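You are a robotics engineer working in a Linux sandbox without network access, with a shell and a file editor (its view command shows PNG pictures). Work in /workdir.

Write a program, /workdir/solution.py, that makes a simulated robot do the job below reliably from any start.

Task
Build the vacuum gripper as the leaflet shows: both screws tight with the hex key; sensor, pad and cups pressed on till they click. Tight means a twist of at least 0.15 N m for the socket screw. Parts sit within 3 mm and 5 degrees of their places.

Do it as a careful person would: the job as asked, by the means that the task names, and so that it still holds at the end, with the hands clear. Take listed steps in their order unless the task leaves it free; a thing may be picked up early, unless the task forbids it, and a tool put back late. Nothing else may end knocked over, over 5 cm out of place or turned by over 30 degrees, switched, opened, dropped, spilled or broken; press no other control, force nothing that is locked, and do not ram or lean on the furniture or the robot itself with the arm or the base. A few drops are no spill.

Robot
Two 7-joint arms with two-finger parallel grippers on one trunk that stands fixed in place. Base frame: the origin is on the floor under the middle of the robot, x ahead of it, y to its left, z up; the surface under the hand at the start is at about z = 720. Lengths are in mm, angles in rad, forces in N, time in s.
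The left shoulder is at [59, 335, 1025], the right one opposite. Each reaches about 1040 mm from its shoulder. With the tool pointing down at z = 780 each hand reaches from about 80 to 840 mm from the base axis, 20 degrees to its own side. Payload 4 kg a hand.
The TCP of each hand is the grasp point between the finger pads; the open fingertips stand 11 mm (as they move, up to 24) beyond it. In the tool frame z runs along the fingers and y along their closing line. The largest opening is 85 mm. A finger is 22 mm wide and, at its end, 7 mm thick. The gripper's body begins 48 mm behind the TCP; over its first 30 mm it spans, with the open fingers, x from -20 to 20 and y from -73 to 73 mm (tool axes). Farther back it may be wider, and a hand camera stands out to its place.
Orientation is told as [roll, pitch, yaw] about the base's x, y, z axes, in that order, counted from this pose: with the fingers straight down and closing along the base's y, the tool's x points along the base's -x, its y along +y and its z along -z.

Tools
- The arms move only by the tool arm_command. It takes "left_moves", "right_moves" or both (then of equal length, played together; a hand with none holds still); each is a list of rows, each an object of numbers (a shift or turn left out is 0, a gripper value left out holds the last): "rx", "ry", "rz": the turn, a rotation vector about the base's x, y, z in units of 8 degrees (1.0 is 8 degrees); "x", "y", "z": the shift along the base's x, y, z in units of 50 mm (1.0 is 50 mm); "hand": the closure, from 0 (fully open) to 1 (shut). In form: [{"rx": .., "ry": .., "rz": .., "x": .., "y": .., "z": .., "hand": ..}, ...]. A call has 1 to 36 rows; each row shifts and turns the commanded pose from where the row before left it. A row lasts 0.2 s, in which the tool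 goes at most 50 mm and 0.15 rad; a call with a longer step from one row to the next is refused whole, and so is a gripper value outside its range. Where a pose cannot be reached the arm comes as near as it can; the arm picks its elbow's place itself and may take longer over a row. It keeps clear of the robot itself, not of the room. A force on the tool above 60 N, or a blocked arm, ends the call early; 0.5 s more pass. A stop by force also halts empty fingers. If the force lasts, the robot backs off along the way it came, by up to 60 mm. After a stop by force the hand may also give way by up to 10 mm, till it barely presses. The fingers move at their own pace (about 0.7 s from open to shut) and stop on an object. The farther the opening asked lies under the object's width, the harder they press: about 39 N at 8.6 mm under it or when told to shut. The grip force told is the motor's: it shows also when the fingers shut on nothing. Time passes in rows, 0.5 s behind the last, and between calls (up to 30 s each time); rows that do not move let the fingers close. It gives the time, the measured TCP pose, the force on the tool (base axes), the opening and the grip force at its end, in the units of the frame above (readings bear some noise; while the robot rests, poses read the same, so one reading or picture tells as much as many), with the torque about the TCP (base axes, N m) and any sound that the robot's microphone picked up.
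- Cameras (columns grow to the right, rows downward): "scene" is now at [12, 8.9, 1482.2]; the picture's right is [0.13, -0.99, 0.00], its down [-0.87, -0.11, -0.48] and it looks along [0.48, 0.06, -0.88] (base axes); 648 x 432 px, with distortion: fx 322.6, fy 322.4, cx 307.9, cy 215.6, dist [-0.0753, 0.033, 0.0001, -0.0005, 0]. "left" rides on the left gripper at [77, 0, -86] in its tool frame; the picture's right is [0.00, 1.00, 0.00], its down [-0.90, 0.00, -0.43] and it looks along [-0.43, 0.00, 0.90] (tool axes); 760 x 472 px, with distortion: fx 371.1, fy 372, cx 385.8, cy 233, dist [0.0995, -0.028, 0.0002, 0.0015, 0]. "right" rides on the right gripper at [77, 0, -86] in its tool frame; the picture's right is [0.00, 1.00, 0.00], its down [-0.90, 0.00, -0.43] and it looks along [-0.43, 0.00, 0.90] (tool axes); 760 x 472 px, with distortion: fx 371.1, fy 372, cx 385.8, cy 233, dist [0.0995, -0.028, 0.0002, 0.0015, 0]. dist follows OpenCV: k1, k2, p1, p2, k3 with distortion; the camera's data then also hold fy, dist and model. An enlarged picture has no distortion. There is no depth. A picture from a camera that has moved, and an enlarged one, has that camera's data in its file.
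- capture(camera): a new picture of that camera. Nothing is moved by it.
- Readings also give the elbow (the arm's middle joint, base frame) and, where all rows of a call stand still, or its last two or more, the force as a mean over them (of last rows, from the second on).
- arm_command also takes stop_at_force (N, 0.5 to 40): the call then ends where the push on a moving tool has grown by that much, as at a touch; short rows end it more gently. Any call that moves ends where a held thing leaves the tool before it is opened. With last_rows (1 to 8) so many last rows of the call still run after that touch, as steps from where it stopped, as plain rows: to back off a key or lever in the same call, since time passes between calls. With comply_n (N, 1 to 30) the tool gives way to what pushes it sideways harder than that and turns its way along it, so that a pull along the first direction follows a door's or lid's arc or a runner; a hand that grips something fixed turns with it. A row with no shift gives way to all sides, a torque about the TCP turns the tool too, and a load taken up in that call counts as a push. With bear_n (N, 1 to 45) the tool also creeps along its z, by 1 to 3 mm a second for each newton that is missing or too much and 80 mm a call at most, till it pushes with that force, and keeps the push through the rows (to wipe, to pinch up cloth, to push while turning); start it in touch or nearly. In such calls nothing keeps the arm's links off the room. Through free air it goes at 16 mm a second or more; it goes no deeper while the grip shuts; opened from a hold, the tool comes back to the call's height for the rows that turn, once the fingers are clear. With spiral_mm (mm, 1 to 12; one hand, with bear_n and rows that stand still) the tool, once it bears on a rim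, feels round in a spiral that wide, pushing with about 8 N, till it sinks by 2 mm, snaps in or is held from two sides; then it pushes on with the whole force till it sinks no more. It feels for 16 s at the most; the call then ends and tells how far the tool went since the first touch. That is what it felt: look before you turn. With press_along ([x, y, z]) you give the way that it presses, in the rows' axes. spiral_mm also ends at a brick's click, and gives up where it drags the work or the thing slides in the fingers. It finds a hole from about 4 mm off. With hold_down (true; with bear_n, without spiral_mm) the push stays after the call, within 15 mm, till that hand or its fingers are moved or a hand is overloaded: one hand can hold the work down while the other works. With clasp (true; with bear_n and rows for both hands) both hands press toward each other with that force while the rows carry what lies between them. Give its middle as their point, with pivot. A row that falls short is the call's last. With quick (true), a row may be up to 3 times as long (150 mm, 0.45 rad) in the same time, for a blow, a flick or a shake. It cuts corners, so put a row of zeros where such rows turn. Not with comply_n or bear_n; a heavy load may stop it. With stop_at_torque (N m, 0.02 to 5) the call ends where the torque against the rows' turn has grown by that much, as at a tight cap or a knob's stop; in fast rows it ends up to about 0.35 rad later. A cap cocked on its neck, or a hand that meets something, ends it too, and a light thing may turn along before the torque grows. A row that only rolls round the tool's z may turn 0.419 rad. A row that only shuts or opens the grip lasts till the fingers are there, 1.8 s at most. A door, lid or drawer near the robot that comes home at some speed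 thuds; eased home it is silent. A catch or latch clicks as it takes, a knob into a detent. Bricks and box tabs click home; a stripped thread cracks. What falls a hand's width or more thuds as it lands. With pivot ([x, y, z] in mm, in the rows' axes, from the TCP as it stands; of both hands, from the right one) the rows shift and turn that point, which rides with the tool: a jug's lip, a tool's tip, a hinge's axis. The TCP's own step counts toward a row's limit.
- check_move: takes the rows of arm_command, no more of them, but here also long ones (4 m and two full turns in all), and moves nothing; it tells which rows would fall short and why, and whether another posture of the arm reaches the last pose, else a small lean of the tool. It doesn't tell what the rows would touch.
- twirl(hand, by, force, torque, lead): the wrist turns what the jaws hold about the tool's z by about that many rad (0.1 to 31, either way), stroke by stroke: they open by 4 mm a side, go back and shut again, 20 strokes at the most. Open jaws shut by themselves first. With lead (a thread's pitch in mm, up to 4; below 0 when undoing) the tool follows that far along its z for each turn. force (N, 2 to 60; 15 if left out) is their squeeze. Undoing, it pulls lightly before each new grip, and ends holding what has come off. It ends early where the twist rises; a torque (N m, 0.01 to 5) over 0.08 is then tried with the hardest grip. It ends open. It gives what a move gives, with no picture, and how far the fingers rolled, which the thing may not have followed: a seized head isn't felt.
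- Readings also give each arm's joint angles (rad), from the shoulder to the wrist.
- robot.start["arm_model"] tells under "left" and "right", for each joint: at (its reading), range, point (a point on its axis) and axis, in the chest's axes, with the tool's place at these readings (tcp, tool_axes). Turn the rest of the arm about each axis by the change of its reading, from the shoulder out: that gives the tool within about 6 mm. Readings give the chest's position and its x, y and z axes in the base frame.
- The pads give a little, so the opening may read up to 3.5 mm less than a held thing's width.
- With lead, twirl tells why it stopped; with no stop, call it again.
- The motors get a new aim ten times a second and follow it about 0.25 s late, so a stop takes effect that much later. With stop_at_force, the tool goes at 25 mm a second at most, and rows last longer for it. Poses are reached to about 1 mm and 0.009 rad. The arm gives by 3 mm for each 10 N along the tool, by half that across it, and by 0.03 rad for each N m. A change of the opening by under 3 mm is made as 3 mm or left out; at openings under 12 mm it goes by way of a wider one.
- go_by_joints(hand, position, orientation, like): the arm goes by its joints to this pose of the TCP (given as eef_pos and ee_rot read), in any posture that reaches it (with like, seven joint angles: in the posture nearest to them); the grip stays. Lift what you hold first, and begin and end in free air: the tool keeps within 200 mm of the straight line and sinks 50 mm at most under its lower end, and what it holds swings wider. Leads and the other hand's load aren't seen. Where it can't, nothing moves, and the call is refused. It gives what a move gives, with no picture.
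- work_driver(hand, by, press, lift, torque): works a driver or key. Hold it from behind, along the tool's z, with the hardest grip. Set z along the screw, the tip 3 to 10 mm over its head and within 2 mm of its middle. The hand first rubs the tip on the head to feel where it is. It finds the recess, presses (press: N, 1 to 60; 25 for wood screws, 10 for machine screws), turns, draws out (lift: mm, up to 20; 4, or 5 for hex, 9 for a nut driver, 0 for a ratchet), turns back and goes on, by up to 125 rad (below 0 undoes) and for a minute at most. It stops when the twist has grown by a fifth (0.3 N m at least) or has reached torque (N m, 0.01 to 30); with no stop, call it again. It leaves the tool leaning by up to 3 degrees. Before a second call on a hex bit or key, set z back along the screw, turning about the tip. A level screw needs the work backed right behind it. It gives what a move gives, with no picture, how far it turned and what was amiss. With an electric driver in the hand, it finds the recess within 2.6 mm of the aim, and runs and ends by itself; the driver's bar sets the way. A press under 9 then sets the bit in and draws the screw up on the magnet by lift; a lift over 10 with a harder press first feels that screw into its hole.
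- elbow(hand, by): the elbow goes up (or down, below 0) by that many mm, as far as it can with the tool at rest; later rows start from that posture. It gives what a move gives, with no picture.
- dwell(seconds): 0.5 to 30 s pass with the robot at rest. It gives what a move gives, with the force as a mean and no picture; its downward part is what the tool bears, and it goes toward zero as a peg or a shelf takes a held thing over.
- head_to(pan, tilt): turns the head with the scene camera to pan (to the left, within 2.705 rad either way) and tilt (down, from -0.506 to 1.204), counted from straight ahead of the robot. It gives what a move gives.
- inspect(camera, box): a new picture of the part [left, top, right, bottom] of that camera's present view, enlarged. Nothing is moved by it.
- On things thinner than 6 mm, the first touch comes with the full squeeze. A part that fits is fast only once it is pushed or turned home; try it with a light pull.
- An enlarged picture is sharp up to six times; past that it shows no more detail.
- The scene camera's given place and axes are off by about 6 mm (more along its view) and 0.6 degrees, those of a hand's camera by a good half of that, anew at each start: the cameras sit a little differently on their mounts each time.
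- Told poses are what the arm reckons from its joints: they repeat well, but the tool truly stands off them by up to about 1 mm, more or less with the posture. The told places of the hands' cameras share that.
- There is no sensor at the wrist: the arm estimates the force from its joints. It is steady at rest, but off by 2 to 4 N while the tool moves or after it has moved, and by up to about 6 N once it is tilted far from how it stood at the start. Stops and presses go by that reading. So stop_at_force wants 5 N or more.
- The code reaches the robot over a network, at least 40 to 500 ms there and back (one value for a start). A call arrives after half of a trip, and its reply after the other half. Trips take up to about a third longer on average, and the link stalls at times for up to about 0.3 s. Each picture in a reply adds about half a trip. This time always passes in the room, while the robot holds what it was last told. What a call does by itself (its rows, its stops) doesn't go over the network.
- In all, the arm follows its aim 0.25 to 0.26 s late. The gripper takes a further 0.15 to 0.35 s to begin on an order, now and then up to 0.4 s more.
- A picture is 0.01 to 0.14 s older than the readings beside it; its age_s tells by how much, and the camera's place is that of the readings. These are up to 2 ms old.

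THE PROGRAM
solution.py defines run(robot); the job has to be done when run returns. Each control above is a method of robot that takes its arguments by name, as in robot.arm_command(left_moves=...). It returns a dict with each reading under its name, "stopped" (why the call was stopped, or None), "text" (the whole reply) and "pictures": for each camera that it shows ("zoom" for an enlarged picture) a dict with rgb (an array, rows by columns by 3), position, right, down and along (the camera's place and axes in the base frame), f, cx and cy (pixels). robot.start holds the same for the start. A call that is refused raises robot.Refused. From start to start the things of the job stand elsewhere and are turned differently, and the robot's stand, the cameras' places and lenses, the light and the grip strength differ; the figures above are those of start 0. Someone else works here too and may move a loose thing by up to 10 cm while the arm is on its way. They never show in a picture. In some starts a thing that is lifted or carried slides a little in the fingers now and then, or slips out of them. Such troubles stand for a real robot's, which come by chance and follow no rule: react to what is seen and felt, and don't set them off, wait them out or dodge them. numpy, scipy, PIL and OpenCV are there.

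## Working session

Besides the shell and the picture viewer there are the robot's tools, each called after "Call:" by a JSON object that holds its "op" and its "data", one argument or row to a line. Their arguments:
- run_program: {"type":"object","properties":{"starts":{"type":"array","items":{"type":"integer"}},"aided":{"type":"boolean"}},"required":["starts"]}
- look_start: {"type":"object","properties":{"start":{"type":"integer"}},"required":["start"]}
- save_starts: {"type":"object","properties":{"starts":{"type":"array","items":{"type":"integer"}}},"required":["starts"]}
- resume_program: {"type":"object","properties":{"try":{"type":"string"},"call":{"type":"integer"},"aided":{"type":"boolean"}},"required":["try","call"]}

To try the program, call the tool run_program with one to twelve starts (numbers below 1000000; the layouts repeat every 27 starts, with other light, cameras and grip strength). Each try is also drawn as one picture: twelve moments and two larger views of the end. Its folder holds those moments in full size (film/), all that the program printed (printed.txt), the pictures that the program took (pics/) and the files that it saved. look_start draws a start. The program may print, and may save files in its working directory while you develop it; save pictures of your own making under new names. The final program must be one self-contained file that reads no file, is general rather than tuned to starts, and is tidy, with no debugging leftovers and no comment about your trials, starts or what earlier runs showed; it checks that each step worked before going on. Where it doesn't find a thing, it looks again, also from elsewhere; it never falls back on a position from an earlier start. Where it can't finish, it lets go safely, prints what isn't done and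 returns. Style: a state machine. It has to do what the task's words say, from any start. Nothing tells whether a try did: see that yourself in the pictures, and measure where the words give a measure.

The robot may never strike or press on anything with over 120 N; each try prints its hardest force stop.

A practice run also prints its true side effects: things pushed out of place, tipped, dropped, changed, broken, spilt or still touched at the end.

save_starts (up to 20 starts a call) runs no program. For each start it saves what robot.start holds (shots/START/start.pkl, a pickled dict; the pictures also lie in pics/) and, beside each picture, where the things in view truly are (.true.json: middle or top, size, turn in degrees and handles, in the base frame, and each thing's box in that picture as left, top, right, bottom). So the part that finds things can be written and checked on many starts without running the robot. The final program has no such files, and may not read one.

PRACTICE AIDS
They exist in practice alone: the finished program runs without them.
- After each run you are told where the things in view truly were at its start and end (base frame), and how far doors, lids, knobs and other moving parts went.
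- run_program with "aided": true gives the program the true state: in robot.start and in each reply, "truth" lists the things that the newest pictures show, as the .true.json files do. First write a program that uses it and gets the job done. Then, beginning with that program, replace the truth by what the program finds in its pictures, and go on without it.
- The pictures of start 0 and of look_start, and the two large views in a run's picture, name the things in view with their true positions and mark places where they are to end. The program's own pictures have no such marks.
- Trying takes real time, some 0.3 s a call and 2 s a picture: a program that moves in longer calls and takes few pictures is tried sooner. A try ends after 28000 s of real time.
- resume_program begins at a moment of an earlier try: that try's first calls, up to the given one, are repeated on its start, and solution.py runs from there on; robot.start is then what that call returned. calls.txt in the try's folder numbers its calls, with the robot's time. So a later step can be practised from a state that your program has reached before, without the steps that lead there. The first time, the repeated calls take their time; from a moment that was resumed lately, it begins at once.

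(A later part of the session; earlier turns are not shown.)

```bash
cd /workdir && ./lg 018_start12 280 446 200 | grep -v -E "still_holds|settle|recognise" | cut -c1-200 | head -120
```

```text
 280 481.7 refit plate 0.74 moved [-0.2 -0.9 0.2] turned0.2 err[0.9 2.1 0.7] tilt0
 280 481.7 measure_grip R -> 1.09 <1.1 0.5 33.6 t172@180 y45> plate[594.9 -80.9 818.7] op17.30 err[0.9 2.1 0.7] tilt0 
 282 483.7 feel right <597.6 -77.3 814.0 t172@-135 y45> step=5 -> 0.38 at[598. -77.4 814.4] F[ 2.2 1. -1.7] op17.3 
 284 486.1 feel right <597.6 -77.3 802.7 t172@-135 y45> step=3 -> 0.78 at[597.8 -77.4 803.5] F[1.9 2.3 1.1] op17.3 
 284 486.1 lower R <597.6 -77.3 802.7 t172@-135 y45> 7.30 -> True 
 285 487.4 set_width right 27.00 -> None op26.9 gf0.1 F[1.9 2. 0.1] 
 286 488.6 check 
 288 489.7 refit plate 0.74 moved [0. 0.1 1. ] turned0.5 err[1.4 2.9 0.3] tilt0
 288 489.7 sits_right R None -> True 
 288 489.7 fasten 
 288 489.7 choose 
 288 489.7 plan [left right] screw[ 465. -170.1 725.7] [[<616.4 -80.2 763.1 t0@0 y0> 0.00] [<616.4 -80.2 766.6 t0@0 y0> 0.88] [<616.4 -80.2 769.6 t0@0 y0> 1.62]] -> [10.41 (right at <454.8 -180.9 723.
 288 489.7 plan [left right] screw[ 612.3 -412.6 724.2] [[<616.4 -80.2 763.1 t0@0 y0> 0.00] [<616.4 -80.2 766.6 t0@0 y0> 0.88] [<616.4 -80.2 769.6 t0@0 y0> 1.62]] -> [inf None None] cpu2.7
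 288 489.7 pick 
 288 489.7 pick R screw[ 465. -170.1 725.7] (right at <454.8 -180.9 723.4 t81@47 y-133> tool <472.4 -162.2 745.9 t180@47 y47> w13 way1)
 291 499.1 refit screw 0.97 moved [-0.1 0.1 -0.1] turned0.3 err[0.8 0. 0.7] tilt81
 292 501.9 feel right <472.3 -162.1 745.8 t180@-136 y47> step=5 -> -0.14 at[ 472.1 -162.5 745.7] F[ 0.9 0.6 -0.6] op22.1 
 293 503.1 set_width right 4.00 -> None op12.2 gf31.7 F[ 0.8 0.6 -0.5] 
 295 505.6 lay_down 
 295 505.6 lay_down R [<309.9 60.2 724.6 t81@-0 y180>]
 295 505.6 hover R [[<309.9 60.2 724.6 t81@-0 y180> 0.00]] 35
 296 507.5 . arm_command {} stopped in row 7 (right hand): the held thing left the tool; the commanded pose is now the measured one [372.6 -1.8 810.2] F [2.8 0.4 1.7]
 296 507.5 !! hover Slipped the fingers have closed further on the part
 296 507.5 !! lay_down Slipped the fingers have closed further on the part
 296 507.5 !! lay_down Slipped the fingers have closed further on the part
 296 507.5 PRINT lay_down: the fingers have closed further on the part
 296 507.5 recover 
 298 509.9 choose 
 298 509.9 make_sure screw[361.9 -4.2 732. ]
 304 514.8 locate R screw [361.9 -4.2 732. ] screw[361.9 -4.2 732. ] -> None cpu3.1
 304 514.8 search [screw] [361.9 -4.2 732. ] 150 False
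 313 529.0 scan 3 views
 313 529.0 sightings [screw] <generator object install.<locals>.sc at False -> {<prog.Kind object at 0x7f3b2d078cb0>: [ 
313 529 seen screw: 0.62[418. -25.] cpu3.1
 319 535.6 locate R screw [418.4 -24.7 728. ] -> <425.9 -13.0 722.0 t81@-126 y-29> err[ 0.3 -0. -0.7] tilt82 cpu1.1
 319 535.6 search [screw] [361.9 -4.2 732. ] 150 True
 319 535.6 choose 
 319 535.6 plan [left right] screw[417.3 -25. 724.3] [[<616.4 -80.2 763.1 t0@0 y0> 0.00] [<616.4 -80.2 766.6 t0@0 y0> 0.88] [<616.4 -80.2 769.6 t0@0 y0> 1.62]] -> [10.31 (right at <425.9 -13.0 722.0 t
 319 535.6 plan [left right] screw[ 612.3 -412.6 724.2] [[<616.4 -80.2 763.1 t0@0 y0> 0.00] [<616.4 -80.2 766.6 t0@0 y0> 0.88] [<616.4 -80.2 769.6 t0@0 y0> 1.62]] -> [inf None None] cpu2.8
 319 535.6 pick 
 319 535.6 pick R screw[417.3 -25. 724.3] (right at <425.9 -13.0 722.0 t81@-126 y-126> tool <410.9 -33.9 746.9 t180@54 y54> w13 way1)
 322 545.5 refit screw 0.82 moved [-0.1 -0.3 0.2] turned0.6 err[ 0.2 -0.3 -0.5] tilt82
 323 548.2 feel right <410.9 -34.3 747.1 t180@58 y55> step=5 -> 1.09 at[411.9 -34.4 748.2] F[ 3.2 1.6 -0.2] op21.8 
 325 550.4 set_width right 4.00 -> None op12.9 gf33.2 F[ 3.2 -0.1 0.8] 
 327 553.1 lay_down 
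 327 553.1 lay_down R [<324.7 75.0 724.6 t81@-90 y-90>]
 327 553.1 hover R [[<324.7 75.0 724.6 t81@-90 y-90> 0.00]] 35
 328 554.3 . arm_command {} stopped in row 4 (right hand): the held thing left the tool; the commanded pose is now the measured one [361.7 12.3 810.4] F [ 2.8 -0.1 -0.7]
 328 554.3 !! hover Slipped the fingers have closed further on the part
 328 554.3 !! lay_down Slipped the fingers have closed further on the part
 328 554.3 !! lay_down Slipped the fingers have closed further on the part
 328 554.3 PRINT lay_down: the fingers have closed further on the part
 328 554.3 recover 
 330 557.0 choose 
 330 557.0 make_sure screw[365.1 22.9 732. ]
 339 567.5 locate R screw [365.1 22.9 732. ] screw[365.1 22.9 732. ] -> <381.8 -6.7 725.0 t81@114 y20> err[0.8 1.8 2.5] tilt82 cpu6.2
 339 567.5 choose 
 339 567.5 plan [left right] screw[375.8 6.8 727.5] [[<616.4 -80.2 763.1 t0@0 y0> 0.00] [<616.4 -80.2 766.6 t0@0 y0> 0.88] [<616.4 -80.2 769.6 t0@0 y0> 1.62]] -> [9.40 (right at <381.8 -6.7 725.0 t81@
 339 567.5 plan [left right] screw[ 612.3 -412.6 724.2] [[<616.4 -80.2 763.1 t0@0 y0> 0.00] [<616.4 -80.2 766.6 t0@0 y0> 0.88] [<616.4 -80.2 769.6 t0@0 y0> 1.62]] -> [inf None None] cpu3.3
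 339 567.5 pick 
 339 567.5 pick R screw[375.8 6.8 727.5] (right at <381.8 -6.7 725.0 t81@114 y-66> tool <366.8 27.2 747.4 t135@-66 y114> w13 way1)
 342 581.3 refit screw 0.92 moved [-2.9 3. -1. ] turned1.2 err[-2. 4.8 1.4] tilt82
 342 581.3 !! pick Trouble the screw is not where it was
 342 581.3 !! pick Trouble the screw is not where it was
 342 581.3 PRINT pick: the screw is not where it was
 342 581.3 recover 
 342 581.3 choose 
 342 581.3 make_sure screw[375.8 6.8 727.5]
 348 588.6 locate R screw [375.8 6.8 727.5] screw[375.8 6.8 727.5] -> <381.8 -8.2 723.1 t81@114 y20> err[0.7 0.4 0.4] tilt82 cpu1.3
 348 588.6 choose 
 348 588.6 plan [left right] screw[375.7 5.4 725.4] [[<616.4 -80.2 763.1 t0@0 y0> 0.00] [<616.4 -80.2 766.6 t0@0 y0> 0.88] [<616.4 -80.2 769.6 t0@0 y0> 1.62]] -> [9.61 (right at <381.8 -8.2 723.1 t81@
 348 588.6 plan [left right] screw[ 612.3 -412.6 724.2] [[<616.4 -80.2 763.1 t0@0 y0> 0.00] [<616.4 -80.2 766.6 t0@0 y0> 0.88] [<616.4 -80.2 769.6 t0@0 y0> 1.62]] -> [inf None None] cpu2.4
 348 588.6 pick 
 348 588.6 pick R screw[375.7 5.4 725.4] (right at <381.8 -8.2 723.1 t81@114 y-66> tool <367.6 23.7 747.6 t135@-66 y114> w13 way1)
 351 597.0 refit screw 0.96 moved [-1.6 1.6 -0.4] turned0.5 err[-0.9 1.9 0. ] tilt82
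 352 599.6 feel right <365.8 25.4 747.0 t134@-66 y114> step=5 -> -0.63 at[366. 24.8 746.7] F[1.7 0.8 0.6] op22.4 
 353 600.8 set_width right 4.00 -> None op12.9 gf34.9 F[1.6 1.3 0.5] 
 355 603.3 insert 
 355 603.3 insert R screw at (21, 0)
 355 603.3 hover R [[<616.4 -80.2 763.1 t0@0 y0> 0.00] [<616.4 -80.2 766.6 t0@0 y0> 0.88] [<616.4 -80.2 769.6 t0@0 y0> 1.62]] 35.70
 358 608.7 refit screw 0.71 moved [ 0.7 -0.6 -0. ] turned0.2 err[ 1.5 -0.8 1.5] tilt0
 358 608.7 measure_grip R -> 0.94 <-7.7 0.1 40.9 t144@0 y180> screw[616.5 -81.8 819.5] op12.90 err[ 1.5 -0.8 1.5] tilt0 
 359 608.7 refit plate 0.29 moved [ 0.6 -0.6 1.2] turned0.1 err[2. 2.2 0.5] tilt0
 360 611.0 feel right <629.3 -93.4 819.8 t144@135 y135> step=5 -> -0.10 at[629.4 -93.2 819.7] F[ 1.1 1.1 -1.6] op12.9 
 361 612.4 feel right <629.3 -93.4 808.6 t144@135 y135> step=3 -> 0.22 at[629.9 -92.8 808.8] F[ 0.5 2.5 -2. ] op12.9 
 361 612.4 lower R <629.3 -93.4 808.6 t144@135 y135> 7.20 -> True 
 362 613.4 set_width right 22.00 -> None op22.1 gf0.1 F[1.1 2.5 0. ] 
 363 614.8 check 
 365 615.9 refit screw 0.74 moved [0.6 0.6 0.3] turned0.4 err[ 1.6 -0.2 1.2] tilt0
 365 615.9 sits_right R None -> True 
 365 615.9 fasten 
 365 615.9 choose 
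 365 615.9 plan [left right] screw[ 612.3 -412.6 724.2] [[<575.0 -80.9 764.3 t0@-175 y0> 0.00] [<575.0 -80.9 767.8 t0@-175 y0> 0.88] [<575.0 -80.9 770.8 t0@-175 y0> 1.62]] -> [inf None None] cpu2.7
 365 615.9 unblock screw[ 612.3 -412.6 724.2] [[<575.0 -80.9 764.3 t0@-175 y0> 0.00] [<575.0 -80.9 767.8 t0@-175 y0> 0.88] [<575.0 -80.9 770.8 t0@-175 y0> 1.62]]
 365 615.9 plan [left right] screw[ 612.3 -412.6 724.2] [[<575.0 -80.9 764.3 t0@-175 y0> 0.00] [<575.0 -80.9 767.8 t0@-175 y0> 0.88] [<575.0 -80.9 770.8 t0@-175 y0> 1.62]] [key[ 576.3 -500.6 803.2]] -
 365 615.9 plan [left right] screw[ 612.3 -412.6 724.2] [[<575.0 -80.9 764.3 t0@-175 y0> 0.00] [<575.0 -80.9 767.8 t0@-175 y0> 0.88] [<575.0 -80.9 770.8 t0@-175 y0> 1.62]] daring=1.50 -> [inf None Non
 365 615.9 plan [left right] screw[ 612.3 -412.6 724.2] [[<575.0 -80.9 764.3 t0@-175 y0> 0.00] [<575.0 -80.9 767.8 t0@-175 y0> 0.88] [<575.0 -80.9 770.8 t0@-175 y0> 1.62]] daring=3.50 -> [inf None Non
 365 615.9 !! choose Trouble no grip is found for the screw
 365 615.9 PRINT choose: no grip is found for the screw
 365 615.9 recover 
 365 615.9 choose 
 365 615.9 make_sure screw[ 612.3 -412.6 724.2]
 371 637.2 locate R screw [ 612.3 -412.6 724.2] screw[ 612.3 -412.6 724.2] -> <614.5 -427.2 722.8 t81@98 y6> err[ 1.3 -0.5 0.1] tilt81 cpu1.2
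 371 637.2 choose 
 371 637.2 plan [left right] screw[ 612.3 -412.5 725.1] [[<575.0 -80.9 764.3 t0@-175 y0> 0.00] [<575.0 -80.9 767.8 t0@-175 y0> 0.88] [<575.0 -80.9 770.8 t0@-175 y0> 1.62]] -> [inf None None] cpu2.9
 371 637.2 unblock screw[ 612.3 -412.5 725.1] [[<575.0 -80.9 764.3 t0@-175 y0> 0.00] [<575.0 -80.9 767.8 t0@-175 y0> 0.88] [<575.0 -80.9 770.8 t0@-175 y0> 1.62]]
 371 637.2 plan [left right] screw[ 612.3 -412.5 725.1] [[<575.0 -80.9 764.3 t0@-175 y0> 0.00] [<575.0 -80.9 767.8 t0@-175 y0> 0.88] [<575.0 -80.9 770.8 t0@-175 y0> 1.62]] [key[ 576.3 -500.6 803.2]] -
 371 637.2 plan [left right] screw[ 612.3 -412.5 725.1] [[<575.0 -80.9 764.3 t0@-175 y0> 0.00] [<575.0 -80.9 767.8 t0@-175 y0> 0.88] [<575.0 -80.9 770.8 t0@-175 y0> 1.62]] daring=1.50 -> [inf None Non
 371 637.2 plan [left right] screw[ 612.3 -412.5 725.1] [[<575.0 -80.9 764.3 t0@-175 y0> 0.00] [<575.0 -80.9 767.8 t0@-175 y0> 0.88] [<575.0 -80.9 770.8 t0@-175 y0> 1.62]] daring=3.50 -> [10.93 (right
 371 637.2 pick 
 371 637.2 pick R screw[ 612.3 -412.5 725.1] (right at <614.5 -427.2 722.8 t81@98 y158> tool <617.2 -405.2 748.5 t165@-170 y-79> w13 way1)
 374 656.9 refit screw 0.75 moved [-0.2 0. 0. ] turned0.2 err[ 1.2 -0.5 0.1] tilt81
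 375 659.7 feel right <617.1 -405.2 748.5 t165@-171 y-80> step=5 -> 0.00 at[ 617.5 -405.5 748.4] F[1.7 0.8 0.8] op22.1 
 376 660.9 set_width right 4.00 -> None op12.9 gf31.8 F[1.2 0.6 0.3] 
 378 663.4 lay_down 
 378 663.4 lay_down R [<324.7 75.0 724.6 t81@-90 y-90>]
 378 663.4 hover R [[<324.7 75.0 724.6 t81@-90 y-90> 0.00]] 35
 381 670.2 refit screw 0.89 moved [ 0.2 -1.1 0.7] turned0.5 err[0.1 0.1 1.1] tilt82
 381 670.2 measure_grip R -> 1.42 <19.7 0.2 25.7 t99@-180 y-180> screw[324.1 60.1 762.1] op12.90 err[0.1 0.1 1.1] tilt82 
 382 672.7 feel right <324.5 55.4 750.3 t180@-87 y90> step=5 -> -0.39 at[325.5 55.1 749.9] F[ 0.7 0.9 -0.3] op12.9 
```

```bash
cd /workdir && ls && wc -l src/*.py
```

```text
KEEP
__pycache__
cal.pkl
cal0.pkl
dat.py
dev.py
exp_cup.py
gather.py
last.sh
layout_rough.pkl
leaf.pkl
lg
lib0.py
m1.py
m2.py
m3.py
meas.py
mkb.py
mock.py
mont.py
pics
prog.py
ref.pkl
runs
rv.py
shots
solution.py
src
src_016
start0
sub.py
t1.py
t10.py
t11.py
t12.py
t13.py
t14.pkl
t14.py
t15.py
t16.py
t17.py
t18.py
t19.py
t2.py
t20.py
t21.py
t22.py
t23.py
t24.py
t25.py
t3.py
t4.py
t5.py
t6.py
t7.py
t8.py
t9.py
things.pkl
v
wrapper.py
   168 src/a_geometry.py
    56 src/b_hand.py
   133 src/c_shapes.py
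   180 src/d_arm.py
   116 src/e_view.py
   148 src/f_fit.py
   137 src/g_kinds.py
   153 src/h_bench.py
   269 src/i_plan.py
    51 src/j_seats.py
   373 src/k_hand.py
   343 src/l_job.py
  2127 total
dev.py (trace->log.txt, o*.jpg overlays, ck*.pkl checkpoints for resume; touch KEEP to save raw pictures) + prog.py (execs src); solution.py = thin wrapper while developing
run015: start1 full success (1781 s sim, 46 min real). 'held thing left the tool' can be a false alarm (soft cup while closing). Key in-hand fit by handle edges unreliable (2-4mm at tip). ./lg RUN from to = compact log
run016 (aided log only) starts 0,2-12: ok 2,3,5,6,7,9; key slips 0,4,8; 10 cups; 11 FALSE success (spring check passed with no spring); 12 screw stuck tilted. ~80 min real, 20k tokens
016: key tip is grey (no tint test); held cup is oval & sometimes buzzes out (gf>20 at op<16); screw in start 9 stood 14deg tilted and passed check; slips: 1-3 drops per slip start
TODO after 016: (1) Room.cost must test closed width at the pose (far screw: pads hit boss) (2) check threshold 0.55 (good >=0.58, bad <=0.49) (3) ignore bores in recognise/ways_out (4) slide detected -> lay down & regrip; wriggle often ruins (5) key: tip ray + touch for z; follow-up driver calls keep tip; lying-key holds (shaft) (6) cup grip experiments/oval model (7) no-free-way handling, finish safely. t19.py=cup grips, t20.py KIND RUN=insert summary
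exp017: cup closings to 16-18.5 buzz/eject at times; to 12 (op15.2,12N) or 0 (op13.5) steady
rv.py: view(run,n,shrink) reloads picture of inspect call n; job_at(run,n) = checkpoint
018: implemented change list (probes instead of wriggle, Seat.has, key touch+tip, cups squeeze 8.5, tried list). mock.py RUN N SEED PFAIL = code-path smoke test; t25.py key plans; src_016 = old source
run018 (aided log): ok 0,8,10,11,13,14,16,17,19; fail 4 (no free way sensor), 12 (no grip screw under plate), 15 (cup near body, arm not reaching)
```

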